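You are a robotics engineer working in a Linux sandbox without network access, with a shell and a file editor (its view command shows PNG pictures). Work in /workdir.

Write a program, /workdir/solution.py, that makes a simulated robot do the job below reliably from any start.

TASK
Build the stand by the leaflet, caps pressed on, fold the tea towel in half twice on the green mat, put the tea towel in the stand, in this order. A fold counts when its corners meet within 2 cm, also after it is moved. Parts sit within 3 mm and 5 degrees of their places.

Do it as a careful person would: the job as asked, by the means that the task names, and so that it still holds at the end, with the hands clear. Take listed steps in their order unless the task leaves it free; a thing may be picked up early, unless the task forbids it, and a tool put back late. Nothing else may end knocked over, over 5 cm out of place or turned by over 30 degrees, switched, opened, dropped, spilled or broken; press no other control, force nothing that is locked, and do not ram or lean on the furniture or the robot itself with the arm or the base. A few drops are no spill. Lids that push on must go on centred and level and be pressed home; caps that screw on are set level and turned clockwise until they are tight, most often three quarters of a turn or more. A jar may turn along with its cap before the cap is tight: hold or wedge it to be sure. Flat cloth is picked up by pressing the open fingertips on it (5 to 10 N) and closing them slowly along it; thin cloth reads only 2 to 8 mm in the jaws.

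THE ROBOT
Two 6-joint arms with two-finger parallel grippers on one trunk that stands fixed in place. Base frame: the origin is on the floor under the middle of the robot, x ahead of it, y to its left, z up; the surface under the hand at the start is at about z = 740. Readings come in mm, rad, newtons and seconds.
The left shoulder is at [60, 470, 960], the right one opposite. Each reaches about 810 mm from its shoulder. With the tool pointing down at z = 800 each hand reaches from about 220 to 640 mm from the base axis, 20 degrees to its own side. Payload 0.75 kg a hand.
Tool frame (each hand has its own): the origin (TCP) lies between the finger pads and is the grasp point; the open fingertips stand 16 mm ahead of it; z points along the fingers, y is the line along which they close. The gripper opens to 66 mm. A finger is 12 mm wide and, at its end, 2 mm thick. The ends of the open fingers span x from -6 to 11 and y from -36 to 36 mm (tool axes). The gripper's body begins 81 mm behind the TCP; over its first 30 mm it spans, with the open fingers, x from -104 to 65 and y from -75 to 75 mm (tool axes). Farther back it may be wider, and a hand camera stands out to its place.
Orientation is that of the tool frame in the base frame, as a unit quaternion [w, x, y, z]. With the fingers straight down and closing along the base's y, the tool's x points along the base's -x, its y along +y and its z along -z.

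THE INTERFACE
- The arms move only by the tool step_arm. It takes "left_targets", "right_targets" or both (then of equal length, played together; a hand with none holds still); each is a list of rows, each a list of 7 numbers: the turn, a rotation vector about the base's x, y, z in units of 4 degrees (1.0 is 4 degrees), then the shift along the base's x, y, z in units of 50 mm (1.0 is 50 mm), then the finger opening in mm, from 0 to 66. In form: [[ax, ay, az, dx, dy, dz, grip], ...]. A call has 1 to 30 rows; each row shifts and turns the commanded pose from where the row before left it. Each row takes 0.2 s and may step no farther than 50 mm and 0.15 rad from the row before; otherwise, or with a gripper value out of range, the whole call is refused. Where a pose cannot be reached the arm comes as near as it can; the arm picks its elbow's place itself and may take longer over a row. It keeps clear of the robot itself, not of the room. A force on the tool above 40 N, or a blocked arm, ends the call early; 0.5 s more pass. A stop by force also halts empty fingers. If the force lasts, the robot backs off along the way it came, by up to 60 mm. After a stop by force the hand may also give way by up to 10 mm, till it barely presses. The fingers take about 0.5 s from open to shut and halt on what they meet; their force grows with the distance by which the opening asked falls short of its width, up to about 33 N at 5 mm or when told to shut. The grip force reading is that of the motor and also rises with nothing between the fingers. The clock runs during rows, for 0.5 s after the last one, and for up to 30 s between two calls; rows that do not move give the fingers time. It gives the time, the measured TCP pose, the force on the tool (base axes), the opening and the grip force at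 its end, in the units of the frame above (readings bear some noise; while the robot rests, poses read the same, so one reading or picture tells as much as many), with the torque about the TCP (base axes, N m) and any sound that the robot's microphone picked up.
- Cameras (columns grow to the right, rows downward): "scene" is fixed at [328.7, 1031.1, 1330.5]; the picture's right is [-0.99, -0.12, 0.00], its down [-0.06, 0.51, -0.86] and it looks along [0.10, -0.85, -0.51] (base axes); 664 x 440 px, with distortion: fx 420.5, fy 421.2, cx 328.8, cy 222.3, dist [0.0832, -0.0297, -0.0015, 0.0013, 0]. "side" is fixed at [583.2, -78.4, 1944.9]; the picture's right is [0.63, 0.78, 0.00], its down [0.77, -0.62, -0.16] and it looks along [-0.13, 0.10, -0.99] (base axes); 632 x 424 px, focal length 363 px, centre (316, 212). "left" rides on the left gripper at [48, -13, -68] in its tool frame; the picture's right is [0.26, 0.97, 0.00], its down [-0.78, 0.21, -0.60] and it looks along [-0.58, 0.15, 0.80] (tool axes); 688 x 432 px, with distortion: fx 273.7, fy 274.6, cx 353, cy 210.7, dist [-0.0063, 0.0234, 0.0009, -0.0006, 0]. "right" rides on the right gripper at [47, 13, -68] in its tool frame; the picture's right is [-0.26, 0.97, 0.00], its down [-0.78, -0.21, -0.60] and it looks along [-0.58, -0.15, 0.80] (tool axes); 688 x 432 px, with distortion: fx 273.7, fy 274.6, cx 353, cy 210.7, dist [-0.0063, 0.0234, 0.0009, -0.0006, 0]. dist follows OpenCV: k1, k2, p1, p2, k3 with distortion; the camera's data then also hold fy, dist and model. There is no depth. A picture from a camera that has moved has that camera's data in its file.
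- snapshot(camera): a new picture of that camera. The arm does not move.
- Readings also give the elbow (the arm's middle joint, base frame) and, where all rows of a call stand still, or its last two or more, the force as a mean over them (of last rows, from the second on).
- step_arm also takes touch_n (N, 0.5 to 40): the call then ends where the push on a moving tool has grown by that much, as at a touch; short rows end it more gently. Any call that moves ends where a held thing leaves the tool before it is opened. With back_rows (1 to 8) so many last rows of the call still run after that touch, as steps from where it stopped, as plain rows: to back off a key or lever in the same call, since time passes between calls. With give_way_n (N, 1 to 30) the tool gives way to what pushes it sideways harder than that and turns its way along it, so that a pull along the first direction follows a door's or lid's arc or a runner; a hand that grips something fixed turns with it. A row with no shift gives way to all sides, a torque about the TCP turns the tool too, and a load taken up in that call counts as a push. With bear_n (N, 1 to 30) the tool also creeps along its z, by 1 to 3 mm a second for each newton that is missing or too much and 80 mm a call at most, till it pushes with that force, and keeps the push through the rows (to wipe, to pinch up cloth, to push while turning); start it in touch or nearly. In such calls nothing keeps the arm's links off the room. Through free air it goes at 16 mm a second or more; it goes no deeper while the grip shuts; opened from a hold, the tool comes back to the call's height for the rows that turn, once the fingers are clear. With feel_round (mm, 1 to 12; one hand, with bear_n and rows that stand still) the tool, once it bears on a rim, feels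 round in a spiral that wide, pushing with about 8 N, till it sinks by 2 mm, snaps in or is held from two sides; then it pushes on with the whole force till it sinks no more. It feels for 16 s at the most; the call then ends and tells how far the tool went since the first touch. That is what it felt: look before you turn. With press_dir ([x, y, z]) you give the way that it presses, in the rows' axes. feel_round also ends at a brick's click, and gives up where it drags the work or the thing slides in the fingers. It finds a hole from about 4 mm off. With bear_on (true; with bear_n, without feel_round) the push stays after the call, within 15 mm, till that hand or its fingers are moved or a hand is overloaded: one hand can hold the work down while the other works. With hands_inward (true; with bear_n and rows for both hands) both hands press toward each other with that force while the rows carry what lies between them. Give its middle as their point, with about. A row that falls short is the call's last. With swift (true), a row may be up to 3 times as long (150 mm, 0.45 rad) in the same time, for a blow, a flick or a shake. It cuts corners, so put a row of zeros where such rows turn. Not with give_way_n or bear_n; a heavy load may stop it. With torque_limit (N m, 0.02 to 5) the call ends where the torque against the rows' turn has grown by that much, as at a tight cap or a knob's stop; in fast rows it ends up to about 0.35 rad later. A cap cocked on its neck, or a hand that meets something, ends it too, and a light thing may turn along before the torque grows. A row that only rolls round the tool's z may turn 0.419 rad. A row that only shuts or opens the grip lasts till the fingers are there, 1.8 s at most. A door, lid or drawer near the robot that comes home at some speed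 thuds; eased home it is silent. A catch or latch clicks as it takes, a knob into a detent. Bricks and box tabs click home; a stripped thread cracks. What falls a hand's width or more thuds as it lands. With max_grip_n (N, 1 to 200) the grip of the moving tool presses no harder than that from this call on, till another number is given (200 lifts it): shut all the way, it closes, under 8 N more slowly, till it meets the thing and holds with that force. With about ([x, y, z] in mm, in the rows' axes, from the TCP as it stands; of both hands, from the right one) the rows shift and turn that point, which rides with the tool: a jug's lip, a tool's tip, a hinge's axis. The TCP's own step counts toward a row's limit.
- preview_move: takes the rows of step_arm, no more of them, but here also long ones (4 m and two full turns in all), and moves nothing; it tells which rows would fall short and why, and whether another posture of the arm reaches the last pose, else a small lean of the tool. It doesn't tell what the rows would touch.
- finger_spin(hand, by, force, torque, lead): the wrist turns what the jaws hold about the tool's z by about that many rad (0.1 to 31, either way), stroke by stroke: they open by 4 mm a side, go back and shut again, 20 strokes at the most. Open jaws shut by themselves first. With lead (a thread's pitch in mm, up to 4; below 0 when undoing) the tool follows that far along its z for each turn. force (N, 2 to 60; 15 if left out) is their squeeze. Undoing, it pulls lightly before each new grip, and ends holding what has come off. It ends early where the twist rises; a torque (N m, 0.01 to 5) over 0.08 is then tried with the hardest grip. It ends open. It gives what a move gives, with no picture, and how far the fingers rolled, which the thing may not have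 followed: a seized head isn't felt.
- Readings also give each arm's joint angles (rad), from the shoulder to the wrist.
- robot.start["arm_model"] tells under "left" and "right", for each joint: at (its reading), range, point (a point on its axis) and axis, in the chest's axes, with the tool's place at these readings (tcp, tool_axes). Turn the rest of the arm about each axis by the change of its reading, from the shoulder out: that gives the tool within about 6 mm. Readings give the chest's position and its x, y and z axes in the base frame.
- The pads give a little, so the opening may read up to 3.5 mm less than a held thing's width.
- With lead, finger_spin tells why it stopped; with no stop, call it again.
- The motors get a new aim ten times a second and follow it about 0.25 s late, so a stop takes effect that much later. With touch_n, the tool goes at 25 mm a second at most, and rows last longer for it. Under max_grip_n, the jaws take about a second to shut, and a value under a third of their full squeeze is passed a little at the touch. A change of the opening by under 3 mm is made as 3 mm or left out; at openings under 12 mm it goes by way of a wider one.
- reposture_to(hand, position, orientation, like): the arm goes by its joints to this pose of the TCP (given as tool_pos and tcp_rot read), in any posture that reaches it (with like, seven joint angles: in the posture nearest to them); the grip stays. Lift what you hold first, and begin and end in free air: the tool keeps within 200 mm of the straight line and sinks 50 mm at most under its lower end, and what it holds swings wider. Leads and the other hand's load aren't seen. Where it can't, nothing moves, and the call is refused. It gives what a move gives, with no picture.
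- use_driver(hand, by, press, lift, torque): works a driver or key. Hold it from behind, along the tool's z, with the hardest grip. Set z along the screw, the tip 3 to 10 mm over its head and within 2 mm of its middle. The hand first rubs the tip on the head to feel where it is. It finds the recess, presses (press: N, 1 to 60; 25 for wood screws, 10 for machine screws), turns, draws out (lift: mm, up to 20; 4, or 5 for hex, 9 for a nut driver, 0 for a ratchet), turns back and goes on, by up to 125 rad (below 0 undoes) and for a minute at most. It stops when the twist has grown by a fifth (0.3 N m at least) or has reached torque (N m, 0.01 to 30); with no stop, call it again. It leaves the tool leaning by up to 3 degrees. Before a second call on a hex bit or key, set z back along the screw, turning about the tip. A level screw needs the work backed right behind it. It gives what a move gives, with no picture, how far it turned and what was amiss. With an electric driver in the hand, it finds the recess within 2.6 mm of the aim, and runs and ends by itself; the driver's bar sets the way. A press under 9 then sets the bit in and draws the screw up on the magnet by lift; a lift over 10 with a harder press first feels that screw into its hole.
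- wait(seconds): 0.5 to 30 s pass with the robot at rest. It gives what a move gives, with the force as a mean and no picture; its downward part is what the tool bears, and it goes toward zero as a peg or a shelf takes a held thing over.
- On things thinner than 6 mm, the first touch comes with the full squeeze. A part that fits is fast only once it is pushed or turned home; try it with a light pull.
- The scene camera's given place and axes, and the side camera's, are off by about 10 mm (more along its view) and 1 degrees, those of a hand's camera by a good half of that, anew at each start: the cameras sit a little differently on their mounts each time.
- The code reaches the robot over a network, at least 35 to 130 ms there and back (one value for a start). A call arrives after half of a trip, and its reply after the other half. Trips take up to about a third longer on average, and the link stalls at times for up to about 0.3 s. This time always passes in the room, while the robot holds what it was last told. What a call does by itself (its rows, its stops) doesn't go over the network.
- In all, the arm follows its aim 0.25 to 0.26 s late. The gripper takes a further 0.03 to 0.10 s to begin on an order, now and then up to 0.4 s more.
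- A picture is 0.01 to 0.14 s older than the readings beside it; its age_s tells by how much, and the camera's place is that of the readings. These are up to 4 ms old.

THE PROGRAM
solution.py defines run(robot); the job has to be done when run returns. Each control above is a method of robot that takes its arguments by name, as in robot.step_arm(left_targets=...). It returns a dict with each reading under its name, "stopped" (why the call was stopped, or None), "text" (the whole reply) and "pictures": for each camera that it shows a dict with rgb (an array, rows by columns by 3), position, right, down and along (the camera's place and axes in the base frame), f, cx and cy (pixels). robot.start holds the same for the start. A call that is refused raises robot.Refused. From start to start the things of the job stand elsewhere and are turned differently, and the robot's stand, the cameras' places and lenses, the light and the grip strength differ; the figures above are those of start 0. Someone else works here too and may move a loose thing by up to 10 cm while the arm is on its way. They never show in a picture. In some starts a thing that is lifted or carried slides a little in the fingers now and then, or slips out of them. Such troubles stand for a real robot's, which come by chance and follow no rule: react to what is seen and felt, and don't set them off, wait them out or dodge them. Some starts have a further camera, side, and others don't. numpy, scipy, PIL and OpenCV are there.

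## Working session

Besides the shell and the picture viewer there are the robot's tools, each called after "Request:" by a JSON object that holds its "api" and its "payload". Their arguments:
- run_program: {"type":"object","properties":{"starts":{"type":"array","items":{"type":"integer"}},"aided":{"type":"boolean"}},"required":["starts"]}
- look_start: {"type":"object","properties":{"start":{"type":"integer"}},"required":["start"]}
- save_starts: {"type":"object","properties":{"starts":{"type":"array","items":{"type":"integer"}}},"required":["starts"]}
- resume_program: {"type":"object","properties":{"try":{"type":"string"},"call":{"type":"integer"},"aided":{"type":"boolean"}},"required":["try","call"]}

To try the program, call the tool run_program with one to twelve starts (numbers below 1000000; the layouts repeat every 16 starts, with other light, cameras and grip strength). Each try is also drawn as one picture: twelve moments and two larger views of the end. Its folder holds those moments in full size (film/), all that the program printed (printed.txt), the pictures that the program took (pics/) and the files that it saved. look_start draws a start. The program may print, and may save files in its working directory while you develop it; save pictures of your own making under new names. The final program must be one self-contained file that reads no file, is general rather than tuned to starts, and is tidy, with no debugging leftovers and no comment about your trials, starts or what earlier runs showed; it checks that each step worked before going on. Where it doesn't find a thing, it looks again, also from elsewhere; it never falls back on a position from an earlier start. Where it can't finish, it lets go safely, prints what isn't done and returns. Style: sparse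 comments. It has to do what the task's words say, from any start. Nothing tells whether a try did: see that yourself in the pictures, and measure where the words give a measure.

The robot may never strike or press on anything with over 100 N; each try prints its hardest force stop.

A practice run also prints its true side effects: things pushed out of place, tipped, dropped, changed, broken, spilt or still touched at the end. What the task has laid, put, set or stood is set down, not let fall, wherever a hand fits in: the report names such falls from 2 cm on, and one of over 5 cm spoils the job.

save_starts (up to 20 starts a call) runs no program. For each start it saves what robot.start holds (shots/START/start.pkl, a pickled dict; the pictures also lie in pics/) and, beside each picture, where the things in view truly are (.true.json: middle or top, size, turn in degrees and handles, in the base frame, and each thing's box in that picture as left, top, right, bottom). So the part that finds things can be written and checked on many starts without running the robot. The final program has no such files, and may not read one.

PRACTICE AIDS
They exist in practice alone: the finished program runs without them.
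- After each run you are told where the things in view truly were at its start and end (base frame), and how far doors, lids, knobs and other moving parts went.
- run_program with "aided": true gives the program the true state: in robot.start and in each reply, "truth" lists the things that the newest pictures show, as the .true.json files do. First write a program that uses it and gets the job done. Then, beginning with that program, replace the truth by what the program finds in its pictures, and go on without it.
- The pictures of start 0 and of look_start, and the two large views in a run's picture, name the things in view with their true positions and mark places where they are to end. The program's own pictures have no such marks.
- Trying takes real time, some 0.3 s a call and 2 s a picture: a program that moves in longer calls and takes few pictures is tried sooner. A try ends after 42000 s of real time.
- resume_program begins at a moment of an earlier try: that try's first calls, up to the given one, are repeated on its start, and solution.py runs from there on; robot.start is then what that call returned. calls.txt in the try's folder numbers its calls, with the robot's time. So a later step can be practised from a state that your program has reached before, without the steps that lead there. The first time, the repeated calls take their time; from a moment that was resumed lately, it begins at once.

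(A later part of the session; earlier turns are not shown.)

```bash
cd /workdir && cat src/a_geom.py src/b_arm.py src/f_hand.py
```

```text
"""Builds the tea towel stand, folds the towel twice and lays it in the stand.

Lengths are in mm. Poses are 4 x 4 matrices in the base frame.
"""
import contextlib
import copy
import functools
import itertools
import re

import cv2
import numpy as np
from scipy.optimize import least_squares
from scipy.spatial.transform import Rotation

import pickle, time, traceback  #dev
LOG = open('log.txt', 'w') if __name__ != 'sol' else None  #dev
KEPT = []  #dev
def say(*a):  #dev
    with np.printoptions(precision=2, suppress=True, linewidth=250):  #dev
        print(*[round(x, 2) if isinstance(x, float) else x for x in a], file=LOG, flush=True)  #dev
def packed(rgb):  #dev
    return cv2.imencode('.jpg', np.ascontiguousarray(rgb[..., ::-1]), [cv2.IMWRITE_JPEG_QUALITY, 95, cv2.IMWRITE_JPEG_SAMPLING_FACTOR, 0x111111])[1]  #dev
def keep(*a):  #dev
    if LOG:  #dev
        with open('log.pkl', 'ab') as f:  #dev
            pickle.dump(a, f)  #dev

TABLE = 740.0
UP = np.array([0.0, 0.0, 1.0])
rad, deg, norm = np.radians, np.degrees, np.linalg.norm


class Trouble(Exception):
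    """A step that did not work."""


# ---------------------------------------------------------------- geometry

def rx(a):
    c, s = np.cos(a), np.sin(a)
    return np.array([[1, 0, 0], [0, c, -s], [0, s, c]])


def ry(a):
    c, s = np.cos(a), np.sin(a)
    return np.array([[c, 0, s], [0, 1, 0], [-s, 0, c]])


def rz(a):
    c, s = np.cos(a), np.sin(a)
    return np.array([[c, -s, 0], [s, c, 0], [0, 0, 1]])


def spin(vector):
    return cv2.Rodrigues(np.asarray(vector, float))[0]


def turn_of(matrix):
    return Rotation.from_matrix(matrix[:3, :3]).as_rotvec()


def frame(position=(0, 0, 0), axes=np.eye(3)):
    pose = np.eye(4)
    pose[:3, :3], pose[:3, 3] = axes, position
    return pose


def inverse(pose):
    return frame(-pose[:3, :3].T @ pose[:3, 3], pose[:3, :3].T)


def apply(pose, points):
    return np.asarray(points, float) @ pose[:3, :3].T + pose[:3, 3]


def shifted(pose, by):
    return frame(pose[:3, 3] + by, pose[:3, :3])


def raised(pose, by):
    return shifted(pose, by * UP)


def blend(a, b, share):
    axes = spin(share * turn_of(b @ inverse(a))) @ a[:3, :3]
    return frame(a[:3, 3] + share * (b[:3, 3] - a[:3, 3]), axes)


def unit(vector):
    return vector / max(norm(vector), 1e-9)


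def wrap(angle, period=2 * np.pi):
    return (angle + period / 2) % period - period / 2


def bearing(vector):
    return np.arctan2(vector[1], vector[0])


def toward(angle):
    return np.array([np.cos(angle), np.sin(angle), 0.0])


def at_height(point, z):
    return np.array([point[0], point[1], z])


def tool_pose(position, heading, pitch=0.0, roll=0.0):
    """Fingers down; the hand camera looks along heading, and pitch leans the fingers that way."""
    return frame(position, rz(heading) @ rx(roll) @ ry(np.pi - pitch))


def heading_of(pose):
    return bearing(pose[:3, 1]) - np.pi / 2


# ---------------------------------------------------------------- arms

UPPER_ARM, FOREARM, HAND = np.array([59.6, 0.0, 300.0]), 300.0, 199.8
TIP = 16.0
OPEN = 66.0
SIDEWAYS = [0, 3, 5]
JOINT_LOW = np.array([-2.0, -1.6, 0.45, -2.6, 0.15, -2.9])
JOINT_HIGH = np.array([2.0, 1.17, 2.95, 2.6, 2.1, 2.9])
FRICTION, LOAD_FRICTION = rad([0.33, 0.1, 0.38, 0.15, 0.1, 0.2]), rad([0, 0.08, 0, 0, 0, 0])
SAG = rad([0.0, 0.13, 0.085, 0.0, 0.0, 0.0])
GIVE = rad([0.25, 0.25, 0.25, 0.8, 0.6, 0.8])


class Arm:
    """Kinematics, calibration and friction state of one arm."""

    def __init__(self, name, start):
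        self.name = name
        self.side = 1 if name == 'left' else -1
        self.shoulder = np.array(start['arm_model'][name]['point'][1]) + start['chest position']
        self.errors = np.zeros(16)
        self.tint = np.ones(3, np.float32)
        self.grip, self.taken = OPEN, None
        self.update(start)
        self.aim, self.steps = self.read.copy(), 0
        self.slack = np.zeros(6)
        self.goal = self.pose
        self.mount = inverse(self.fk(self.read)) @ camera_pose(start['pictures'][name])

    def update(self, reply):
        w, x, y, z = reply[self.name + '_tcp_rot']
        axes = Rotation.from_quat([x, y, z, w]).as_matrix()
        self.read = self.ik(frame(reply[self.name + '_tool_pos'], axes))
        self.opening = reply[self.name + '_grip_width']
        self.force = np.array(reply[self.name + '_contact_force'])

    def fk(self, q):
        upper = rz(q[0]) @ ry(q[1])
        fore = upper @ ry(q[2])
        axes = fore @ rz(q[3]) @ ry(q[4]) @ rz(q[5])
        return frame(self.shoulder + upper @ UPPER_ARM + FOREARM * fore[:, 2] + HAND * axes[:, 2], axes)

    def ik(self, pose):
        wrist = pose[:3, 3] - HAND * pose[:3, 2] - self.shoulder
        upper, crook = norm(UPPER_ARM), np.arctan2(UPPER_ARM[0], UPPER_ARM[2])
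        bend = np.arccos(np.clip((wrist @ wrist - upper ** 2 - FOREARM ** 2) / (2 * upper * FOREARM), -1, 1))
        waist = bearing(wrist)
        lift = (np.arctan2(norm(wrist[:2]), wrist[2]) - crook
                - np.arctan2(FOREARM * np.sin(bend), upper + FOREARM * np.cos(bend)))
        rest = (rz(waist) @ ry(lift + bend + crook)).T @ pose[:3, :3]
        return np.array([waist, lift, bend + crook, bearing(rest[:, 2]),
                         np.arccos(np.clip(rest[2, 2], -1, 1)), np.arctan2(rest[2, 1], -rest[2, 0])])

    def margin(self, pose):
        """How far the nearest joint is from its limit at this pose; below zero it is out of reach."""
        q = self.ik(pose)
        return min((q - JOINT_LOW).min(), (JOINT_HIGH - q).min())

    @staticmethod
    def load(q):
        """Rough gravity torque on each joint, N m."""
        fore = ry(q[1] + q[2])
        hand = fore @ rz(q[3]) @ ry(q[4])
        lever = np.cross(hand[:, 2], -0.7 * UP)
        elbow = lever[1] + 4.1 * fore[0, 2]
        shoulder = elbow + 0.024 * (ry(q[1]) @ UPPER_ARM)[0]
        return np.array([0.0, shoulder, elbow, lever @ fore[:, 2], lever @ hand[:, 1], 0.0])

    def offsets(self, q, errors=None):
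        errors = self.errors if errors is None else errors
        flex = np.r_[0, errors[12:16], 0] * (self.load(q) - [0, 8, 4, 0, 0, 0])
        return rad(errors[:6] + flex)

    def true_camera(self, q, errors=None):
        errors = self.errors if errors is None else errors
        mount = frame(self.mount[:3, 3] + errors[6:9], spin(rad(errors[9:12])) @ self.mount[:3, :3])
        return self.fk(q + self.offsets(q, errors)) @ mount

    @property
    def pose(self):
        return self.fk(self.read + self.offsets(self.read))

    def reading_for(self, pose):
        q = self.ik(pose)
        return q - self.offsets(q)

    def lag(self, q, slack):
        """How far the joints rest from their aim after moving in the directions slack (-1 to 1)."""
        load = self.load(q)
        return SAG * load - slack * (FRICTION + LOAD_FRICTION * np.abs(load))

    def torques(self, q, force):
        """The joint torques, in N m, with which the fingertips exert a force."""
        tip = apply(self.fk(q), TIP * UP)
        return np.array([(apply(self.fk(q + 1e-3 * joint), TIP * UP) - tip) @ force for joint in np.eye(6)])

    def natural_heading(self, point):
        return bearing(point - self.shoulder)


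def camera_pose(picture):
    axes = np.array([picture['right'], picture['down'], picture['along']], float).T
    return frame(picture['position'], Rotation.from_matrix(axes).as_matrix())


class Rig:
    """Moves the arms to true poses and takes pictures."""

    def __init__(self, robot):
        self.robot = robot
        self.left, self.right = Arm('left', robot.start), Arm('right', robot.start)
        self.arms = (self.left, self.right)
        self.clock = 0.0  #dev
        self.calls = 0  #dev
        self.truth = robot.start.get('truth')  #dev

    def note(self, reply):
        for arm in self.arms:
            arm.update(reply)
        self.clock = reply['clock']  #dev
        self.calls += 1  #dev
        self.reply = reply  #dev
        for line in reply['text'].split('\n'):  #dev
            if 'sound' in line.lower() or 'heard' in line.lower(): say('   SOUND', self.calls, line)  #dev
        return reply

    def aim_at(self, arm, q):
        """Gives the arm an absolute aim: steps let its aim drift, and after a stop it is not known."""
        aim = arm.fk(q)
        x, y, z, w = Rotation.from_matrix(aim[:3, :3]).as_quat()
        self.note(self.robot.reposture_to(hand=arm.name, position=aim[:3, 3].tolist(), orientation=[w, x, y, z]))
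        arm.aim, arm.steps = q, 0

    def resync(self, arm, pose):
        q = arm.reading_for(pose)
        arm.goal, arm.slack = pose, np.clip((q - arm.read) / rad(0.3), -1, 1)
        self.aim_at(arm, q - arm.lag(q, arm.slack))

    def send(self, aims, grips=None, **options):
        """Plays joint aims, {arm: [q, ...]}, ramping to any new grips; returns why it was stopped, if it was."""
        count, first = len(next(iter(aims.values()))), 0
        widths = {arm: np.linspace(arm.grip, (grips or {}).get(arm, arm.grip), count + 1)[1:] for arm in aims}
        while first < count:
            rows, part = {}, slice(first, first + 30)
            for arm, path in aims.items():
                poses = [arm.fk(q) for q in [arm.aim] + path[part]]
                rows[arm.name + '_targets'] = [
                    [*(deg(turn_of(b @ inverse(a))) / 4).tolist(), *((b - a)[:3, 3] / 50).tolist(), float(width)]
                    for a, b, width in zip(poses, poses[1:], widths[arm][part])]
                arm.aim, arm.grip, arm.steps = path[part][-1], widths[arm][part][-1], arm.steps + 1
            reply = self.note(self.robot.step_arm(**rows, **options))
            keep('step', self.calls, [(a.name, a.aim.copy(), a.read.copy(), a.force, np.array(reply[a.name + '_moment']), reply.get(a.name + '_mean force'), a.slack.copy()) for a in aims])  #dev
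            stopped = reply['stopped'] or ('out of reach' if 'out of reach' in reply['text'] else None)
            if stopped: say('   STOP', stopped, [l for l in reply['text'].split('\n') if 'reach' in l])  #dev
            slip = re.search(r'row (\d+).*left the tool', stopped or '')
            if slip and grips:
                # Cloth that shifts between moving jaws counts as lost.
                first += int(slip[1])
                for arm in aims:
                    arm.grip = widths[arm][first - 1]
                    self.aim_at(arm, aims[arm][first - 1])
            elif stopped:
                for arm in aims:
                    self.resync(arm, arm.pose)
                return stopped
            else:
                first += 30
        return None

    @staticmethod
    def eased(paths, speed):
        """The places on the paths, counted in poses, of rows that ease in and out."""
        spans = np.max([[max(norm((b - a)[:3, 3]), 270 * norm(turn_of(b @ inverse(a))), 1e-3)
                         for a, b in zip(path, path[1:])] for path in paths], axis=0)
        marks, steps = np.r_[0, np.cumsum(spans)], []
        while sum(steps) < marks[-1]:
            steps.insert(0, min(0.2 * speed, 6.0 * 2 ** min(len(steps), 4)))
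        if len(steps) > 3:
            steps = [steps[0] / 2] + steps
        return np.interp(np.cumsum(steps) / sum(steps) * marks[-1], marks, np.arange(len(marks)))

    def follow(self, paths, speed=180.0, pressing=False, push=None, **options):
        """Moves along {arm: [pose, ...]} together, at no speed a row to each pose.

        push is {arm: the force to exert, one for all poses or one for each}.
        """
        paths = {arm: [arm.goal] + path for arm, path in paths.items()}
        count = len(next(iter(paths.values())))
        places = self.eased(paths.values(), speed) if speed else range(1, count)
        aims, slacks = {}, {}
        for arm, path in paths.items():
            aims[arm] = []
            last, slack = arm.reading_for(path[0]), arm.slack
            for place in places:
                k = min(int(place), count - 2)
                pose = blend(path[k], path[k + 1], place - k)
                q = arm.reading_for(pose)
                if arm.margin(pose) < min(-0.06, arm.margin(path[0]) - 0.01) or abs(q[5] - last[5]) > 1:
                    raise Trouble(f'the {arm.name} arm cannot reach {pose[:3, 3].round()}')
                torque = arm.torques(q, np.resize(push[arm], (count - 1, 3))[min(int(np.ceil(place)), count - 1) - 1]) if push else np.zeros(6)
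                slack = np.clip(slack + (q - last) / rad(0.1), -1, 1)
                slack[1:3] = np.where(np.abs(torque) > 0.3, np.sign(torque), slack)[1:3]
                if pressing:
                    slack[1] = max(slack[1], 0.3)
                last = q
                aims[arm].append(q + GIVE * torque - arm.lag(q, slack))
            slacks[arm] = slack
        aims = self.within_limits(aims)
        for arm, path in paths.items():
            arm.goal, arm.slack = path[-1], slacks[arm]
        return self.send(aims, **options)

    @staticmethod
    def within_limits(aims):
        """Splits the rows that would step too far."""
        out = {arm: [] for arm in aims}
        for row in zip(*aims.values()):
            lasts = [out[arm][-1] if out[arm] else arm.aim for arm in aims]
            pairs = [(arm.fk(a), arm.fk(b)) for arm, a, b in zip(aims, lasts, row)]
            parts = int(max(max(norm((b - a)[:3, 3]) / 47, norm(turn_of(b @ inverse(a))) / 0.143) for a, b in pairs)) + 1
            for arm, a, b in zip(aims, lasts, row):
                out[arm] += [a + (b - a) * (k + 1) / parts for k in range(parts)]
        return out

    def move(self, arm, *poses, speed=180.0):
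        """A free move; a wide turn of the wrist goes the way that its joint allows."""
        if arm.steps > 10 and arm.goal[2, 3] > TABLE + 120:
            with contextlib.suppress(self.robot.Refused):
                self.aim_at(arm, arm.aim)
        path = [arm.goal]
        for pose in poses:
            start, roll = path[-1], (arm.ik(path[-1])[5], arm.ik(pose)[5])
            if abs(roll[1] - roll[0]) > 1.5:
                for share in (0.25, 0.5, 0.75):
                    fingers = unit(start[:3, 2] + share * (pose[:3, 2] - start[:3, 2]))
                    axes = spin(np.cross(start[:3, 2], fingers)) @ start[:3, :3]
                    q = arm.ik(frame(blend(start, pose, share)[:3, 3], axes))
                    path.append(arm.fk(np.r_[q[:5], roll[0] + share * (roll[1] - roll[0])]))
            path.append(pose)
        self.move_together({arm: path[1:]}, speed)

    def move_together(self, paths, speed=180.0, **options):
        stopped = self.follow(paths, speed, **options)
        if stopped:
            raise Trouble(f'a move was stopped: {stopped}')

    def settle(self, *arms, within=1.0, tries=5):
        """Works off what friction left of the way to the goal."""
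        for _ in range(tries):
            aims = {}
            for arm in arms:
                miss = arm.goal @ inverse(arm.pose)
                if max(norm((arm.goal - arm.pose)[:3, 3]), 130 * norm(turn_of(miss))) < within:
                    continue
                q = arm.reading_for(arm.goal)
                due = np.abs(q - arm.read) > within * rad([0.055, 0.055, 0.08, 0.15, 0.15, 0.2])
                way = np.sign(q - arm.read)
                onward = due & (way * arm.slack > 0.99)
                arm.slack = np.where(due, way, arm.slack)
                aim = np.where(onward, arm.aim + q - arm.read, np.where(due, q - arm.lag(q, 0.85 * arm.slack), arm.aim))
                aims[arm] = [(arm.aim + aim) / 2, aim]
            if not aims or self.send(aims):
                break
            say('      settle', *[np.r_[(a.goal - a.pose)[:3, 3], deg(turn_of(a.goal @ inverse(a.pose)))] for a in aims])  #dev

    def home_in(self, arm, pose, within=0.35, tries=14):
        """Comes down onto pose again and again, each time with only the joints that are still off."""
        want = arm.reading_for(pose)
        out, radius = toward(want[0]), norm((pose[:3, 3] - arm.shoulder)[:2])
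        away = rad([0.6, -1.2, -1.3, 0.8, 2.5, 1.0])
        lag, back = arm.lag(want, -np.sign(away)), arm.lag(want, np.sign(away))
        moving, count, still = np.ones(6, bool), np.zeros(6), arm.aim
        for attempt in range(tries):
            rows = [want + away - back] * 2 + [want + share * away - lag for share in (0.5, 0.15, 0)]
            if self.send({arm: [np.where(moving, row, still) for row in rows]}):
                raise Trouble('the hand was stopped above the stand')
            count += moving
            lag += moving * (arm.read - arm.aim - lag) / np.minimum(count, 3)
            still = arm.aim.copy()
            still[SIDEWAYS] = (arm.read - (lag + back) / 2)[SIDEWAYS]
            miss, turn = apply(pose, TIP * UP) - apply(arm.pose, TIP * UP), turn_of(pose @ inverse(arm.pose))[2]
            allowed = within * (1 + 0.08 * attempt)
            swing = miss @ np.cross(UP, out)
            moving[0] = abs(swing) > allowed
            moving[[1, 2, 4]] = abs(miss @ out) > 1.3 * allowed or abs(miss[2]) > 2
            want[0] = arm.read[0] + moving[0] * swing / radius
            twist = turn - (want[0] - arm.read[0])
            moving[3], moving[5] = False, 130 * abs(twist) > allowed
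            want[5] = arm.read[5] - twist
            say('      home', np.array([miss @ out, swing, miss[2], deg(turn)]), moving.astype(int))  #dev
            if not moving.any():
                break
        arm.goal, arm.slack = arm.pose, -np.sign(away)
        arm.slack[SIDEWAYS] = 0
        return still - arm.read

    def jaws(self, arm, opening, rows=1, **options):
        arm.grip = opening
        self.send({arm: [arm.aim] * rows}, **options)
        return arm.opening

    def shoot(self, arm, tag=''):
        reply = self.robot.snapshot(camera=arm.name)
        picture = reply['pictures'][arm.name]
        self.truth = reply.get('truth')  #dev
        shot = Shot(picture, arm)
        say('   shot', self.calls + 1, arm.name, tag, 't', self.clock, arm.pose[:3, 3])  #dev
        self.calls += 1  #dev
        keep('shot', self.calls, tag, arm.name, {**picture, 'rgb': packed(picture['rgb']), 'tint': arm.tint}, arm.errors.copy(), arm.mount, arm.opening, self.truth)  #dev
        return shot


# ---------------------------------------------------------------- looking, taking and setting down

CAMERA_TURN = rad(14.5)
CLEAR = TABLE + 145


def leaned(arm, pose, pivot=None, margin=0.1):
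    """The pose, leaned away from the shoulder about pivot just enough to be in reach."""
    pivot = pose[:3, 3] if pivot is None else pivot
    axis = toward(arm.natural_heading(pivot) - np.pi / 2)
    for angle in rad(np.arange(0, 60, 2.0)):
        option = frame(pivot, spin(axis * angle)) @ shifted(pose, -pivot)
        if arm.margin(option) > margin or arm.ik(option)[4] < JOINT_LOW[4] + margin:
            return option
    return pose


def view_pose(arm, target, heading, distance, slant=9.0, tilt=0.0):
    """The camera faces heading and sees target slant degrees below its picture's top, tilt degrees off the vertical."""
    pose = tool_pose(target, heading - arm.side * CAMERA_TURN)
    sight = rz(heading) @ ry(np.pi - rad(slant)) @ UP
    pose = shifted(pose, -distance * sight - pose[:3, :3] @ arm.mount[:3, 3])
    pose = frame(target, spin(toward(heading - np.pi / 2) * rad(tilt - slant))) @ shifted(pose, -target)
    return leaned(arm, pose, target, 0.15)


def tip_pose(point, heading, pitch=0.0):
    """The tool with the lowest corner of its fingertips at point."""
    pose = tool_pose(point, heading, pitch)
    return shifted(pose, -pose[:3, :3] @ [8 * np.tanh(pitch * 8), 0, TIP])


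def least_pitch(arm, point, heading, margin=0.12):
    for pitch in rad(np.arange(0, 41, 2.5)):
        if arm.margin(tip_pose(point, heading, pitch)) > margin:
            break
    return pitch


def handy(arm, point, heading):
    """heading or its opposite, whichever suits the wrist; it is biased toward the middle of the table."""
    best = arm.natural_heading(point) - 0.25 * arm.side
    return best + wrap(heading - best, np.pi)


class Hands(Rig):
    """Moves that serve every kind of part."""

    def travel(self, arm, *poses, height=CLEAR, opening=None):
        """Goes to the first pose over the given height, and on through the others."""
        start, end = arm.goal, poses[0]
        over = [leaned(arm, raised(pose, height - pose[2, 3]), margin=0.0) for pose in (start, end) if pose[2, 3] < height - 1]
        if opening is not None and start[2, 3] < height - 1:
            self.move(arm, over.pop(0))
        arm.grip = arm.grip if opening is None else opening
        self.move(arm, *over, *poses)

    def rest(self, arm):
        self.travel(arm, tool_pose(arm.shoulder + [280, 0, 20], 0))

    def look(self, arm, target, heading, distance, slant=9.0, tilt=9.0, tag=''):
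        self.travel(arm, view_pose(arm, target, heading, distance, slant, tilt), opening=OPEN if arm.grip else None)
        return self.shoot(arm, tag)

    def grasp(self, arm, pose, opening):
        """Comes down along the fingers and shuts them; returns the width held."""
        back = -pose[:3, 2]
        self.travel(arm, shifted(pose, 45 * back), shifted(pose, 22 * back), opening=opening)
        self.settle(arm, within=2.5, tries=2)
        self.lower(arm, pose)
        arm.taken = pose
        return self.jaws(arm, 0)

    def lower(self, arm, pose):
        """Comes down to pose, the last of the way by the readings."""
        self.move(arm, raised(pose, 5), speed=50)
        for _ in range(2):
            left = arm.pose[2, 3] - pose[2, 3]
            if left > 1.2:
                self.sink(arm, [raised(arm.goal, -min(left - 0.3, 7))], arm.aim - arm.reading_for(arm.goal), 4.0)

    def let_go(self, arm, by=14.0):
        self.jaws(arm, min(arm.opening + by, OPEN))
        arm.taken = None
        self.move(arm, leaned(arm, shifted(arm.goal, -30 * arm.goal[:3, 2]), margin=0.0), speed=100)

    def free_hands(self):
        """Puts back what the hands hold and takes them out of the way."""
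        for arm in sorted(self.arms, key=lambda arm: arm.taken is not None):
            if arm.taken is not None and self.jaws(arm, 0) > 4:
                self.travel(arm, raised(arm.taken, 20))
                self.lower(arm, arm.taken)
            if arm.grip < 1:
                self.let_go(arm)
            self.rest(arm)

    def sink(self, arm, poses, bias, step):
        """Goes through poses in short rows, with the offset of the aim that home_in has found."""
        rows = []
        for a, b in zip([arm.goal] + poses, poses):
            count = int(norm((b - a)[:3, 3]) / step) + 1
            rows += [arm.reading_for(blend(a, b, (k + 1) / count)) + bias for k in range(count)]
        arm.goal = poses[-1]
        return self.send({arm: rows + rows[-1:]})

    def press(self, arm, forces, floor):
        """Pushes straight down with each force in turn, following what gives way until the tool is down to floor."""
        bias = arm.aim - arm.reading_for(arm.goal)
        for force in forces:
            arm.goal = frame(at_height(arm.goal[:3, 3], arm.pose[2, 3]), arm.goal[:3, :3])
            if arm.goal[2, 3] < floor:
                break
            q = arm.reading_for(arm.goal)
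            aim = q + bias + GIVE * arm.torques(q, -force * UP)
            stopped = self.send({arm: [(arm.aim + aim) / 2, aim, aim]})
            say('   press', force, (arm.pose - arm.goal)[:3, 3], deg(turn_of(arm.pose @ inverse(arm.goal))), arm.force)  #dev
            if stopped:
                break

    def drag(self, arm, start, end, heading):
        """Presses the open fingertips on a spot and pulls it along."""
        pitch = max(least_pitch(arm, spot, heading) for spot in (start, end))
        start, end = tip_pose(start, heading, pitch), tip_pose(end, heading, pitch)
        self.travel(arm, raised(start, 40), raised(start, 12), opening=OPEN)
        self.settle(arm, within=2)
        self.move(arm, raised(start, -3), speed=30)
        self.move_together({arm: [raised(end, -3)]}, speed=40, pressing=True)
        self.move(arm, raised(end, 50), speed=100)
```

```bash
cd /workdir && cat src/g_build.py
```

```text
# ---------------------------------------------------------------- building the stand

MIDDLE = np.array([430.0, 0.0, CLOTH])
ACROSS = rz(np.pi / 2)
LEAFLET = [(LONG, frame([0, -DOWEL_Y, 0])), (LONG, frame([0, DOWEL_Y, 0])),
           (SHORT, frame([DOWEL_X, 0, 11], ACROSS)), (SHORT, frame([-DOWEL_X, 0, 11], ACROSS)),
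           (LONG, frame([0, -DOWEL_Y, 22])), (LONG, frame([0, DOWEL_Y, 22])),
           (SHORT, frame([DOWEL_X, 0, 33], ACROSS)), (SHORT, frame([-DOWEL_X, 0, 33], ACROSS)),
           (BOARD, frame([DOWEL_X, 0, 44], ACROSS))]
CAP_SEATS = np.array([[-DOWEL_X, y, SLATS_TOP + CAP_HEIGHT / 2] for y in (-DOWEL_Y, DOWEL_Y)])
CARRY = {'left': TABLE + 50, 'right': BASE + WOOD_TOP + 22}
LEFT_VIEWS = ((300, 420, 5), (410, 330, 5), (520, 430, 5), (640, 350, 12), (750, 400, 25))
RIGHT_VIEWS = ((330, -430, 5), (500, -380, 5))
LEFT_SIDE, RIGHT_SIDE, BOTH_SIDES = ((200, 60), (900, 780)), ((180, -780), (820, -100)), ((180, -780), (900, 780))
PECKS = np.array([[0, 0, 0], [0, 0, 0], [0, 2, 0], [0, -2, 0], [-2, 0, 0], [2, 0, 0]])


def spine(bar, pose):
    return apply(pose, np.linspace(*bar.holes, 40)[2:-2])


class Builder(Hands):
    """Puts the stand together. The left hand passes the parts to the right one by laying them on the mat."""

    def __init__(self, robot):
        super().__init__(robot)
        self.mat = self.swap = self.stand = self.board = None
        self.slats, self.caps, self.built, self.capped = [], [], [], []
        self.troubled = False
        self.trials = []  #dev

    def prepare(self):
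        shots = []
        for arm in self.arms:
            self.resync(arm, tool_pose(arm.shoulder + [260, 0, 40], 0))
        for arm in self.arms:
            for pose in calibration_poses(arm, MIDDLE):
                self.move(arm, pose)
                shots.append(self.shoot(arm, 'cal'))
            self.rest(arm)
        if calibrate(self.arms, shots, MIDDLE) > 1:
            raise Trouble('the hand cameras could not be calibrated')
        self.mat = find_mat(shots)
        self.swap = np.array([self.mat[0, 3] - 154, 0.3 * self.mat[1, 3], TABLE])

    def survey(self, arm, views):
        return [self.look(arm, np.array([x, y, TRAY]), 0, 370, 10, tilt, 'survey') for x, y, tilt in views]

    def survey_parts(self):
        """Finds the loose slats and caps; after a trouble they may lie anywhere."""
        shots, region = self.survey(self.left, LEFT_VIEWS), BOTH_SIDES if self.troubled else LEFT_SIDE
        for arm, views in zip(self.arms, ((), RIGHT_VIEWS)) if self.troubled else ():
            shots += self.survey(arm, [(x, arm.side * 130, 8) for x in (600, 450, 300)] + list(views))
            self.rest(arm)
        fitted = [apply(spot, points) for bar, spot in self.built for points in bar.shape.corners]
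        shots = [shot.without(fitted + [seat + points for seat in CAP_SEATS for points in CAP], self.stand) for shot in shots]
        self.slats, self.caps = find_slats(shots, *region), find_caps(shots, *region)
        say('SLATS', *['%s(%d,%d,%d)%.2f' % (bar.name[0], *pose[:3, 3], merit) for bar, pose, merit in self.slats], np.array(self.caps).ravel())  #dev

    def nearer_arm(self, spot):
        return self.left if spot[1] > -20 else self.right

    def survey_stand(self):
        shots = self.survey(self.right, RIGHT_VIEWS)
        pose, reds = find_stand(shots, self.mat, SLAT_HEIGHT * (len(self.built) // 2), *RIGHT_SIDE)
        if reds < 0.3:
            raise Trouble('the base of the stand was not found')
        self.stand = pose
        return shots

    def stand_shape(self):
        corners = [apply(spot, block) for bar, spot in self.built for block in bar.shape.blocks]
        return stand_shape([(pair.min(0), pair.max(0)) for pair in corners] + [(seat - 11, seat + 11) for seat in self.capped])

    def measure_stand(self, bar=None, held=None):
        """Brings the stand's pose up to date from two close views."""
        for _ in range(2):
            ahead = bearing(self.stand[:, 0])
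            shots = [self.look(self.right, apply(self.stand, spot), ahead + turn, 270, 12, tilt, 'stand')
                     for spot, turn, tilt in (([-100, 60, 0], -0.2, 16), ([100, -60, 0], 1.5, 18))]
            if bar:
                shots = [shot.without(bar.shape.corners, shot.tool @ held) for shot in shots]
            shape = self.stand_shape()
            pose = search(shape, self.stand, shots, np.array([6, 6, 0, 0, 0, 2]))
            pose, support = fit(shape, pose, shots, np.array([3, 3, 1, 0.1, 0.1, 1]))
            say('STAND', pose[:3, 3], float(deg(bearing(pose[:, 0]))), support, 'moved', (inverse(self.stand) @ pose)[:3, 3], deg(turn_of(inverse(self.stand) @ pose)))  #dev
            keep('stand', self.calls, pose, len(self.built))  #dev
            if support > 0.6:
                self.stand = pose
                return shots
            self.survey_stand()
        raise Trouble('the stand was not found')

    def check_stand(self, bar, held):
        """One more look at the stand, with the hand turned as it is for a long slat."""
        shot = self.look(self.right, apply(self.stand, [-100, 60, 0]), bearing(self.stand[:, 0]) - 0.2, 230, 12, 16, 'check')
        shot = shot.without(bar.shape.corners, shot.tool @ held)
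        pose, support = fit(self.stand_shape(), self.stand, [shot], np.array([1, 1, 0.1, 0.05, 0.05, 0.3]))
        say('   check', support, (inverse(self.stand) @ pose)[:3, 3])  #dev
        if support < 0.5 or norm((pose - self.stand)[:2, 3]) > 2:
            self.measure_stand(bar, held)
        elif bar is LONG:
            self.stand = pose

    def measure(self, arm, bar, guess):
        """The pose of the bar that lies nearest to guess."""
        for _ in range(3):
            centre, shots = apply(guess, [0, 0, SLAT_HEIGHT]), []
            for distance, tilt in ((190, 9), (250, 20)):
                shots.append(self.look(arm, centre, handy(arm, centre, bearing(guess[:, 1])), distance, tilt=tilt, tag='bar'))
                if bar is BOARD:
                    found = [find_board(shots[-1], guess)]
                else:
                    found = [slat[1:] for slat in find_slats(shots, centre[:2] - 220, centre[:2] + 220) if slat[0] is bar]
                found = [option for option in found if norm(option[0][:2, 3] - centre[:2]) < 130]
                pose, merit = min(found or [(guess, 0)], key=lambda option: norm(option[0][:2, 3] - centre[:2]))
                say('BAR', bar.name, pose[:3, 3], float(deg(bearing(pose[:, 0]))), float(merit), len(found))  #dev
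                if merit > (0.55 if bar is BOARD else 0.7):
                    break
            if merit < 0.45:
                break
            if norm(pose[:2, 3] - centre[:2]) < 20:
                return pose
            guess = pose
        raise Trouble(f'a {bar.name} is not where it was')

    def take(self, arm, bar, pose):
        """Grips a bar in its middle; returns its pose in the hand."""
        tips = apply(pose, [0, 0, SIGN_TOP - 22 if bar is BOARD else 3.5])
        grip = tool_pose(tips + TIP * UP, handy(arm, tips, bearing(pose[:, 0])))
        grip = leaned(arm, grip, tips, margin=0.03)
        grip = raised(grip, 6 * np.abs(grip[2, :2]).sum())
        width = self.grasp(arm, grip, 22 if bar is BOARD else 32)
        say('TAKE', arm.name, bar.name, width, (inverse(arm.pose) @ pose)[:3, 3], deg(np.arcsin(grip[2, :2])))  #dev
        if abs(width - (7 if bar is BOARD else 17)) > 2.5:
            self.let_go(arm)
            raise Trouble(f'the {arm.name} hand missed a {bar.name}')
        return squared(inverse(arm.pose) @ pose)

    def put(self, arm, held, pose, height, *by_way_of):
        """Sets the held thing down at pose, carrying it at the given height."""
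        tool = pose @ inverse(held)
        self.travel(arm, *by_way_of, raised(tool, height - pose[2, 3]), raised(tool, 20), height=height + (tool - pose)[2, 3])
        self.lower(arm, tool)
        self.let_go(arm)

    def lay_on_swap(self, arm, held):
        pose = frame(self.swap, rz(np.sign(held[0, 0]) * arm.side * np.pi / 2))
        self.put(arm, held, pose, CARRY[arm.name])
        return pose

    def park_board(self):
        """Takes the price board out between the dowels to a bare spot of the table."""
        arm, shots = self.right, self.survey_stand()
        pose = self.measure(arm, BOARD, self.stand @ frame(axes=ACROSS) if self.board is None else self.board)
        footprint = [[x, y, 0] for x in range(-120, 121, 10) for y in (-20, 0, 20)]
        spots = [raised(self.stand @ frame([x, y, 0]), TABLE - BASE) for x, y in ((0, -190), (40, -190), (80, -190), (0, -170))]
        spot = max(spots, key=lambda spot: min(share_of(WOOD, apply(spot, footprint), shots), 0.95))
        held = self.take(arm, BOARD, pose)
        spot = spot if held[0, 0] < 0 else spot @ HALF_TURN
        between = np.abs(apply(inverse(self.stand) @ pose, BOARD.holes)[:, 0]).max() < 70
        height = BASE + 12 if between else CARRY[arm.name]
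        try:
            self.put(arm, held, spot, height, frame(at_height(spot[:3, 3], height + held[2, 3]), arm.goal[:3, :3]))
        finally:
            level = BASE if apply(inverse(self.stand), arm.goal[:3, 3])[1] > -113 else TABLE
            self.board = frame(at_height(arm.goal[:3, 3], level), rz(bearing((arm.goal @ held)[:, 0])))
        self.measure_stand()

    def bring_near(self, arm, bar, pose):
        """Drags a slat that lies beyond a good grip toward the robot, as far as the table is bare."""
        centre = apply(pose, [0, 0, SLAT_HEIGHT])
        heading = arm.natural_heading(centre)
        heading += wrap(bearing(pose[:, 1]) - heading, np.pi)
        ahead = toward(heading)
        shot = self.look(arm, centre - 125 * ahead, heading, 260, 4, 4, 'lane')
        lanes = [spine(bar, shifted(pose, -step * ahead - SLAT_HEIGHT * UP)) for step in range(25, 130, 5)]
        by = -max(10 + 5 * np.cumprod([share_of(WOOD, lane, [shot]) > 0.9 for lane in lanes]).sum(), 20) * ahead
        say('DRAG', centre, by)  #dev
        self.drag(arm, centre + 2 * ahead, centre + 2 * ahead + by, heading)
        return shifted(pose, by)

    def pass_slat(self, bar):
        """Lays a slat of that kind where the right hand takes it: a stray one first, else the nearest."""
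        if not any(slat[0] is bar for slat in self.slats):
            self.survey_parts()
        ranks = {k: (merit < 0.75, pose[1, 3] > 130, norm(pose[:2, 3] - self.left.shoulder[:2]))
                 for k, (kind, pose, merit) in enumerate(self.slats) if kind is bar}
        if not ranks:
            raise Trouble(f'no {bar.name} was found')
        pose = self.slats.pop(min(ranks, key=ranks.get))[1]
        if norm(pose[:2, 3] - self.swap[:2]) < 30:
            return pose
        arm = self.nearer_arm(pose[:3, 3])
        pose = self.measure(arm, bar, pose)
        for _ in range(3):
            grip = leaned(arm, tool_pose(pose[:3, 3] + TIP * UP, bearing(pose[:, 0])), pose[:3, 3], margin=0.03)
            if abs(grip[2, 1]) < np.sin(rad(13)):
                break
            pose = self.measure(arm, bar, self.bring_near(arm, bar, pose))
        pose = self.lay_on_swap(arm, self.take(arm, bar, pose))
        self.rest(arm)
        return pose

    def take_to_mount(self, bar, guess):
        """The right hand takes a bar; returns its exact pose in the hand and the pivot that the camera reads for it."""
        arm = self.right
        pose = self.measure(arm, bar, guess)
        if pose[:3, 0] @ guess[:3, 0] < 0:
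            pose = pose @ HALF_TURN
        held = self.take(arm, bar, pose)
        shot = self.shoot(arm, 'ref')
        pose, support = fit(bar.shape, shot.tool @ held, [shot], np.array([0.01, 1, 0.1, 0.1, 0.1, 0.5]))
        held = inverse(shot.tool) @ pose
        say('HELD', held[:3, 3], float(deg(wrap(bearing(held[:, 0]), np.pi))), deg(held[2, :2]), support)  #dev
        if support < 0.3:
            raise Trouble(f'a {bar.name} does not lie in the hand as it should')
        return held, pivot_in_hand(shot, bar, held)

    def wiggle(self, arm, held, depth, bias):
        """Sinks by depth while the ends of the held bar wander, so that each hole passes over its dowel."""
        start, rows = arm.goal, []
        for k in range(1, 41):
            wrist = frame(-HAND * UP, spin(held[:3, 1] * rad(0.65) * np.sin(np.pi * k / 10))) @ frame(HAND * UP)
            swing = held @ frame(axes=rz(rad(1.3) * np.sin(np.pi * k / 4))) @ inverse(held)
            rows.append(arm.reading_for(raised(start, -depth * k / 40) @ wrist @ swing) + bias)
        arm.goal = raised(start, -depth)
        return self.send({arm: rows})

    def mount(self, bar, spot, held, zero):
        """Threads the held bar on its dowels, the taller one first, and lowers it; False if it is still in the hand."""
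        arm, ends = self.right, bar.holes * [1, 1, 0]
        tool = self.stand @ spot @ inverse(held)
        if bar is not BOARD and tool[:3, 0] @ toward(handy(arm, tool[:3, 3], heading_of(tool))) > 0:
            spot = spot @ HALF_TURN
        tops = np.where(apply(spot, ends)[:, 0] > 0, WOOD_TOP, RED_TOP)

        def pivot(tag):
            return pivot_in_hand(self.shoot(arm, tag), bar, held) - zero

        def heights(angle):
            return apply(inverse(self.stand) @ arm.pose @ pivoted(held, angle), ends)[:, 2]

        self.check_stand(bar, held)
        place = self.stand @ shifted(spot, PECKS[self.misses % len(PECKS)])
        aim = raised(place, tops.max() - spot[2, 3]) @ inverse(held)
        self.travel(arm, raised(aim, 20), height=aim[2, 3] + 20)
        bias, angle = self.home_in(arm, raised(aim, 6), within=0.55), pivot('hover')
        seat = raised(arm.goal, (place @ inverse(held) - arm.goal)[2, 3])
        at = (apply(inverse(self.stand) @ arm.pose @ held, ends) - apply(spot, ends))[:, :2].ravel()  #dev
        if abs(angle) > rad(0.8 if bar is BOARD else 0.5):
            say('SLID')  #dev
            self.move(arm, raised(aim, 30))
            return False
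        for top in np.unique(tops)[::-1]:
            stopped = self.wiggle(arm, held, heights(angle)[tops == top].max() - top + 6, bias)
            if not stopped and heights(angle).min() > top - 4.5 and bar is not LONG:
                self.press(arm, [6, 10], aim[2, 3] - 4)
            angle = pivot('engaged')
            say('PECK', bar.name, self.misses, heights(angle) - tops, float(deg(angle)), at, (apply(inverse(self.stand) @ arm.pose @ held, ends) - apply(spot, ends))[:, :2].ravel(), arm.force)  #dev
            if stopped or heights(angle)[tops == top].max() > top - 2:
                self.misses += 1
                self.move(arm, raised(arm.goal, aim[2, 3] + 35 - arm.goal[2, 3]), speed=60)
                if arm.force[2] > -5.5 or abs(pivot('lifted')) < rad(6):
                    return False
                self.move(arm, raised(aim, -6), speed=60)
                break
        else:
            self.sink(arm, [raised(seat, -2)], bias, 3.0)
            if heights(angle).mean() > spot[2, 3] + 2:
                self.press(arm, [6, 10], seat[2, 3] + 1)
        say('SEAT', heights(0) - spot[2, 3], arm.force, (inverse(self.stand @ spot) @ arm.pose @ held)[:3, 3])  #dev
        seated = heights(0).mean() < spot[2, 3] + 4
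        self.let_go(arm)
        if not seated:
            raise Trouble(f'a {bar.name} sticks on its dowels')
        return True

    def add(self, count):
        """Puts on the part that the leaflet has after so many others."""
        bar, spot = LEAFLET[count]
        if len(self.built) == count:
            self.misses = 0
            guess = self.board if bar is BOARD else self.pass_slat(bar)
            for _ in range(10):
                held, zero = self.take_to_mount(bar, guess)
                if self.mount(bar, spot, held, zero):
                    break
                if bar is BOARD:
                    self.put(self.right, held, self.right.taken @ held, CARRY['right'])
                else:
                    guess = self.lay_on_swap(self.right, held)
                self.measure_stand()
            else:
                raise Trouble(f'a {bar.name} does not go on its dowels')
            self.built.append((bar, spot))
        share = share_of(bar.colour, spine(bar, self.stand @ spot), self.measure_stand())
        say('BUILT', len(self.built), float(share), 'call', self.calls)  #dev
        if share < 0.3:
            self.built.pop()
            raise Trouble(f'a {bar.name} is not in its place')

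    def measure_cap(self, arm, spot):
        for _ in range(3):
            heading = arm.natural_heading(spot)
            shots = [self.look(arm, spot, heading, 160, 14, 12, 'cap')]
            found = find_caps(shots, spot[:2] - 130, spot[:2] + 130)
            if not found:
                break
            aimed, spot = spot, min(found, key=lambda cap: norm(cap - spot))
            if norm(aimed - spot) < 25:
                shots.append(self.look(arm, spot, heading - arm.side * 0.5, 190, 14, 38, 'cap'))
                pose, overlap = cap_pose(shots, spot)
                say('CAP', pose[:3, 3], pose[:3, 2], overlap)  #dev
                if overlap > 0.8:
                    return pose
        raise Trouble('a cap is not where it was')

    def take_cap(self, arm, pose, grip):
        width = self.grasp(arm, grip, 38)
        say('TAKE cap', width, (inverse(arm.pose) @ pose)[:3, 3], deg(np.arcsin(grip[2, :2])))  #dev
        if not 19 < width < 25:
            self.let_go(arm)
            raise Trouble(f'the {arm.name} hand missed a cap')
        held = inverse(arm.pose) @ pose
        held[1, 3] = 0
        return held

    def take_upright_cap(self, arm, pose):
        tips = pose[:3, 3] - 4.5 * UP
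        grip = leaned(arm, tool_pose(tips + TIP * UP, arm.natural_heading(tips)), pose[:3, 3] + 3 * UP, margin=0.03)
        return self.take_cap(arm, frame(pose[:3, 3], rz(heading_of(grip))), grip)

    def turn_cap(self, arm, pose):
        """Takes a cap that is not upright with the hand leaning one way and sets it down leaning the other."""
        centre, head = pose[:3, 3], pose[:3, 2]
        heading = bearing(head) if head[2] > -0.9 else arm.natural_heading(centre)
        way = np.sign(toward(heading) @ toward(handy(arm, centre, heading)))
        grip = tool_pose(centre, handy(arm, centre, heading), -way * rad(33))
        grip = leaned(arm, shifted(grip, -9 * grip[:3, 2]), centre, margin=0.03)
        held = self.take_cap(arm, pose, grip)
        tool = tool_pose(self.swap, -arm.side * np.pi / 2, way * rad(35))
        place = frame(self.swap + [0, arm.side * 100 * (way < 0), 13], (tool @ held)[:3, :3])
        say('TURN', place[:3, 2])  #dev
        self.put(arm, held, place, TABLE + 55)
        return place[:3, 3]

    def pass_cap(self):
        """Stands a cap where the right hand takes it."""
        if not self.caps:
            self.survey_parts()
        if not self.caps:
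            raise Trouble('no cap was found')
        self.caps.sort(key=lambda spot: (spot[1] > 130, norm(spot - self.left.shoulder)))
        spot = self.caps.pop(0)
        arm = self.nearer_arm(spot)
        for _ in range(4):
            pose = self.measure_cap(arm, spot)
            if pose[2, 2] > 0.9:
                break
            spot = self.turn_cap(arm, pose)
        else:
            raise Trouble('a cap does not stand upright')
        if norm(pose[:2, 3] - self.swap[:2]) > 35:
            held = self.take_upright_cap(arm, pose)
            pose = frame(self.swap + CAP_HEIGHT / 2 * UP, rz(arm.natural_heading(self.swap)))
            self.put(arm, held, pose, CARRY[arm.name] + 5)
        self.rest(arm)
        return pose[:3, 3]

    def set_cap(self, seat):
        """Fetches a cap and pushes it onto its dowel as far as the grip allows."""
        arm = self.right
        held = self.take_upright_cap(arm, self.measure_cap(arm, self.pass_cap()))
        for again in (False, True):
            if again:
                self.measure_stand()
            top = apply(self.stand, at_height(seat, RED_TOP))
            heading = arm.natural_heading(top)
            shot = self.look(arm, top, heading, 125, 14, 10, 'stub')
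            stub, overlap = match(STUB, frame(top), [shot], [red_near(shot, top - 5 * UP, 12)], [2, 2, 0, 0])
            if overlap > 0.7:
                break
        cap = shot.tool @ held
        seen, covers = match(CAP, cap, [shot], [red_near(shot, cap[:3, 3], 15)], [1, 1, 0, 0])
        say('STUB', stub[:3, 3] - top, overlap, 'in hand', (inverse(cap) @ seen)[:3, 3], covers)  #dev
        if overlap < 0.7 or covers < 0.8 or norm((seen - cap)[:3, 3]) > 1.6:
            raise Trouble('a cap or its dowel is not where it was')
        aim = frame(stub[:3, 3] + CAP_HEIGHT / 2 * UP, rz(heading - arm.side * CAMERA_TURN)) @ inverse(held)
        self.move(arm, raised(aim, 22))
        bias = self.home_in(arm, raised(aim, 4), within=0.3)
        self.sink(arm, [raised(arm.goal, -4)], bias, 1.0)
        say('   touch', (arm.pose - aim)[:3, 3], arm.force)  #dev
        self.press(arm, [3, 5, 7, 10, 14, 18, 22, 26], aim[2, 3] - (RED_TOP - SLATS_TOP) + 1)
        self.press(arm, [2], 0)
        self.let_go(arm)

    def cap_on(self, seat):
        """The middle of the cap on that seat's dowel, if there is one."""
        try:
            centre = self.measure_cap(self.right, apply(self.stand, seat))[:3, 3]
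        except Trouble:
            return None
        say('CAPPED', centre - apply(self.stand, seat))  #dev
        return centre if norm(centre - apply(self.stand, seat)) < 18 else None

    def add_cap(self, seat):
        arm = self.right
        if not self.troubled or self.cap_on(seat) is None:
            self.set_cap(seat)
        centre = self.cap_on(seat)
        if centre is None:
            raise Trouble('a cap did not stay on its dowel')
        above = tool_pose(centre + (CAP_HEIGHT / 2 + TIP) * UP, arm.natural_heading(centre))
        self.travel(arm, raised(above, 40), raised(above, 14), opening=0)
        self.settle(arm, within=1.5, tries=3)
        self.move(arm, above, speed=30)
        self.press(arm, [5, 12, 20, 26, 30], 0)
        proud = apply(inverse(self.stand) @ arm.pose, TIP * UP)[2] - SLATS_TOP - CAP_HEIGHT
        say('PROUD', proud)  #dev
        self.move(arm, raised(arm.pose, 40), speed=60)
        self.jaws(arm, OPEN)
        if proud > 2:
            raise Trouble('a cap is not home')
        self.capped.append(seat)
        self.measure_stand()
```

```bash
cd /workdir && cat dev/devtools.py dev/e41.py dev/e39.py dev/build.py dev/lg.sh; sed -n '/class ClothView/,$p' src/e_find.py; cat dev/t30.py dev/t41.py; df -h /workdir | tail -1
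```

```text
def watch(rig, arm, target, heading, distance, tilt):
    rig.travel(arm, view_pose(arm, target, heading, distance, 10, tilt), opening=66)
    rig.watcher = arm.name

def peek(rig, tag, cams=('scene',)):
    cams = ([rig.watcher] if getattr(rig, 'watcher', None) else []) + list(cams)
    for c in cams:
        r = rig.robot.snapshot(camera=c); rig.calls += 1
        keep('peek', tag, c, packed(r['pictures'][c]['rgb']))
    rig.truth = r.get('truth')
    for t in rig.truth or []:
        if t['name'] == 'tea towel':
            c = np.array(t['own_corners'])
            f = lambda v: str(np.round(v).astype(int).tolist()).replace(' ', '')
            say('PEEK', rig.calls, tag, f(c), 'gaps', f(c[3] - c[0]), f(c[2] - c[1]), *(['second', f(c[0] - c[1]), f(c[3] - c[2]), 'worst', round(max(norm(a - b) for a in c for b in c))] if norm(c[0] - c[1]) < 100 else []))
            return np.array(t['own_corners'])

def run_number():
    import os
    return int(os.path.basename(os.getcwd()).split('_')[0])

def start_number():
    import os
    return int(os.path.basename(os.getcwd()).split('start')[1].split('_')[0])

def checkpoint(job, tag):
    state = {k: v for k, v in vars(job).items() if k not in ('robot', 'reply', 'left', 'right', 'arms', 'built', 'slats', 'truth')}
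    state.update(built=len(job.built), left=vars(job.left), right=vars(job.right))
    pickle.dump(state, open(f'state_{job.calls}.pkl', 'wb')); say('CHECKPOINT', tag, job.calls, 't', job.clock)

def restored(cls, robot, run, call):
    class R:
        start = pickle.load(open(f'/workdir/shots/{start_number() % 16}/start.pkl', 'rb'))
    job = cls(R); job.robot = robot
    state = pickle.load(open(f'/workdir/runs/{run:03d}_start{start_number()}/state_{call}.pkl', 'rb'))
    for arm in job.arms: vars(arm).update(state.pop(arm.name))
    vars(job).update(state); job.built = LEAFLET[:job.built]
    return job
VARIANTS = {}
def run(robot):
    try:
        P.update(VARIANTS.get(start_number(), {}))
        job = Job(robot)
        job.prepare(); job.survey_stand()
        job.fold_lengthwise(); checkpoint(job, 'fold1')
        job.fold_across(); checkpoint(job, 'fold2')
        job.look(job.left, apply(job.open_end, [-60, 0, 0]), -0.5, 260, 13, 12, 'folded')
    except Exception:
        say(traceback.format_exc())
AT = {28: (79, 691), 22: (79, 517), 25: (79, 713)}
VARIANTS = {}
def run(robot):
    try:
        P.update(VARIANTS.get(run_number(), {}))
        job = restored(Job, robot, *AT[start_number()])
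        for arm in job.arms: job.aim_at(arm, arm.aim)
        job.fold_lengthwise(); checkpoint(job, 'fold1')
        job.fold_across(); checkpoint(job, 'fold2')
    except Exception:
        say(traceback.format_exc())
import sys,glob,re
# usage: build.py [final] [extra files...]
args=sys.argv[1:]; final='final' in args; extra=[a for a in args if a!='final']
src=''.join(open(f).read() for f in sorted(glob.glob('/workdir/src/*.py')))
for f in extra: src+='\n\n'+open(f).read()
if final:
    src='\n'.join(l for l in src.split('\n') if not l.rstrip().endswith('#dev'))
    src=re.sub(r'\n{4,}','\n\n\n',src); src=src.replace('Rotation\n\n\nTABLE','Rotation\n\nTABLE')
compile(src,'s','exec')
open('/workdir/solution.py','w').write(src)
#!/bin/bash
pat=$1; shift
for r in "$@"; do for d in /workdir/runs/${r}*; do echo "== $(basename $d)"; grep -E "$pat|Error|Trouble|STOP" $d/log.txt | cut -c1-200; done; done
class ClothView:
    """Tells cloth from what it lies on in some pictures. Poses of cloth are level."""

    def __init__(self, shots, mat):
        self.shots, self.mat = shots, mat

    def merits(self, chart):
        colours = chart.colours(self.shots, CLOTH)
        cloth = np.isin(colours, (PALE, RED)) | on_mat(chart, self.mat, 6) & np.isin(colours, (WOOD, DARK))
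        return np.select([cloth, colours == UNSEEN], [1, 0], -1).astype(np.float32)

    def whole(self, half):
        """The rectangle of cloth with these half sizes, x pointing away from the robot, and how well it fits."""
        chart = Chart((150, -480), (780, 460), 3.0)
        pose, share = best_rectangle(chart, self.merits(chart), *half, 24, 2.0)
        return raised(pose, CLOTH), share

    def corner(self, guess, side, legs, reach, turns=12):
        """The corner near guess, where the edge that x points out of meets the one on the given side, and how clear it is.

        legs are the lengths of the two edges to go by.
        """
        size = max(legs) + 1.5 * reach + 10
        chart, peaks = Chart(guess[:2, 3] - size, guess[:2, 3] + size, 1.0), []
        merits = self.merits(chart)
        x, y = np.meshgrid(*[np.arange(-leg - reach - 6, reach + 7) for leg in legs[::-1]], indexing='ij')
        spots, near = np.stack([x + 0.5, side * (y + 0.5), 0 * x], -1), np.maximum(np.abs(x), np.abs(y)) <= reach
        for turn in rad(np.arange(-turns, turns + 1, 1.5)):
            pose = guess @ frame(axes=rz(turn))
            seen = lookup(merits, chart.cells(apply(pose, spots - [0.5, side * 0.5, 0])), cv2.INTER_NEAREST)
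            shares = []
            for axis, leg in enumerate(legs):
                steps = np.mean([(np.roll(seen, k, axis) > 0) & (np.roll(seen, -1 - k, axis) < 0) for k in range(5)], axis=0)
                total = np.cumsum(steps, 1 - axis)
                shares.append((total - np.roll(total, leg, 1 - axis)) / leg)
            merit = np.sqrt(np.maximum(shares[0] * shares[1], 0)) * near
            peaks.append((merit.max(), pose @ frame(spots.reshape(-1, 3)[merit.argmax()])))
        share, pose = max(peaks, key=lambda peak: peak[0])
        return pose, share
from lib import *
# scene peeks cropped round the mat: RUN tags(comma; or -skip) [zoom] [dx,dy] [hand shot tags]
r=sys.argv[1]; tags=sys.argv[2].lstrip('-').split(','); neg=sys.argv[2].startswith('-')
z=float(sys.argv[3]) if len(sys.argv)>3 else 1.25
dx,dy=eval(sys.argv[4]) if len(sys.argv)>4 else (0,0)
P,L=peeks(r); g=P[0].astype(int); m=(g[...,1]>1.3*g[...,0])&(g[...,1]>1.15*g[...,2])&(g[...,1]>40); y,x=np.median(np.argwhere(m),0).astype(int)
w,h=int(187/z),int(140/z)
x=int(np.clip(x+dx,w,P[0].shape[1]-w)); y=int(np.clip(y+dy-35,h,P[0].shape[0]-h))
ims=[cv2.resize(p[y-h:y+h,x-w:x+w],(375,280),interpolation=cv2.INTER_CUBIC) for p,l in zip(P,L) if (l in tags)!=neg]; lab=[l for l in L if (l in tags)!=neg]
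for s in shots(r,tint=False):
    if len(sys.argv)>5 and s.tag in sys.argv[5].split(','): ims.append(s.rgb[:280,165:540]); lab.append(s.tag+' '+s.arm.name)
grid(ims,cols=4,labels=lab)
from lib import *
S=shots(sys.argv[1]); a,b=int(sys.argv[2]),int(sys.argv[3])
Q=[s for s in S if a<=s.n<=b and (len(sys.argv)<5 or s.tag in sys.argv[4].split(','))]
print([(s.tag,s.n) for s in Q])
grid([s.rgb for s in Q[:9]],labels=[s.tag+str(s.n) for s in Q],cols=3 if len(Q)>4 else 2,scale=0.7 if len(Q)>4 else 1)
/dev/vda        252G  3.8G   78G   5% /
```

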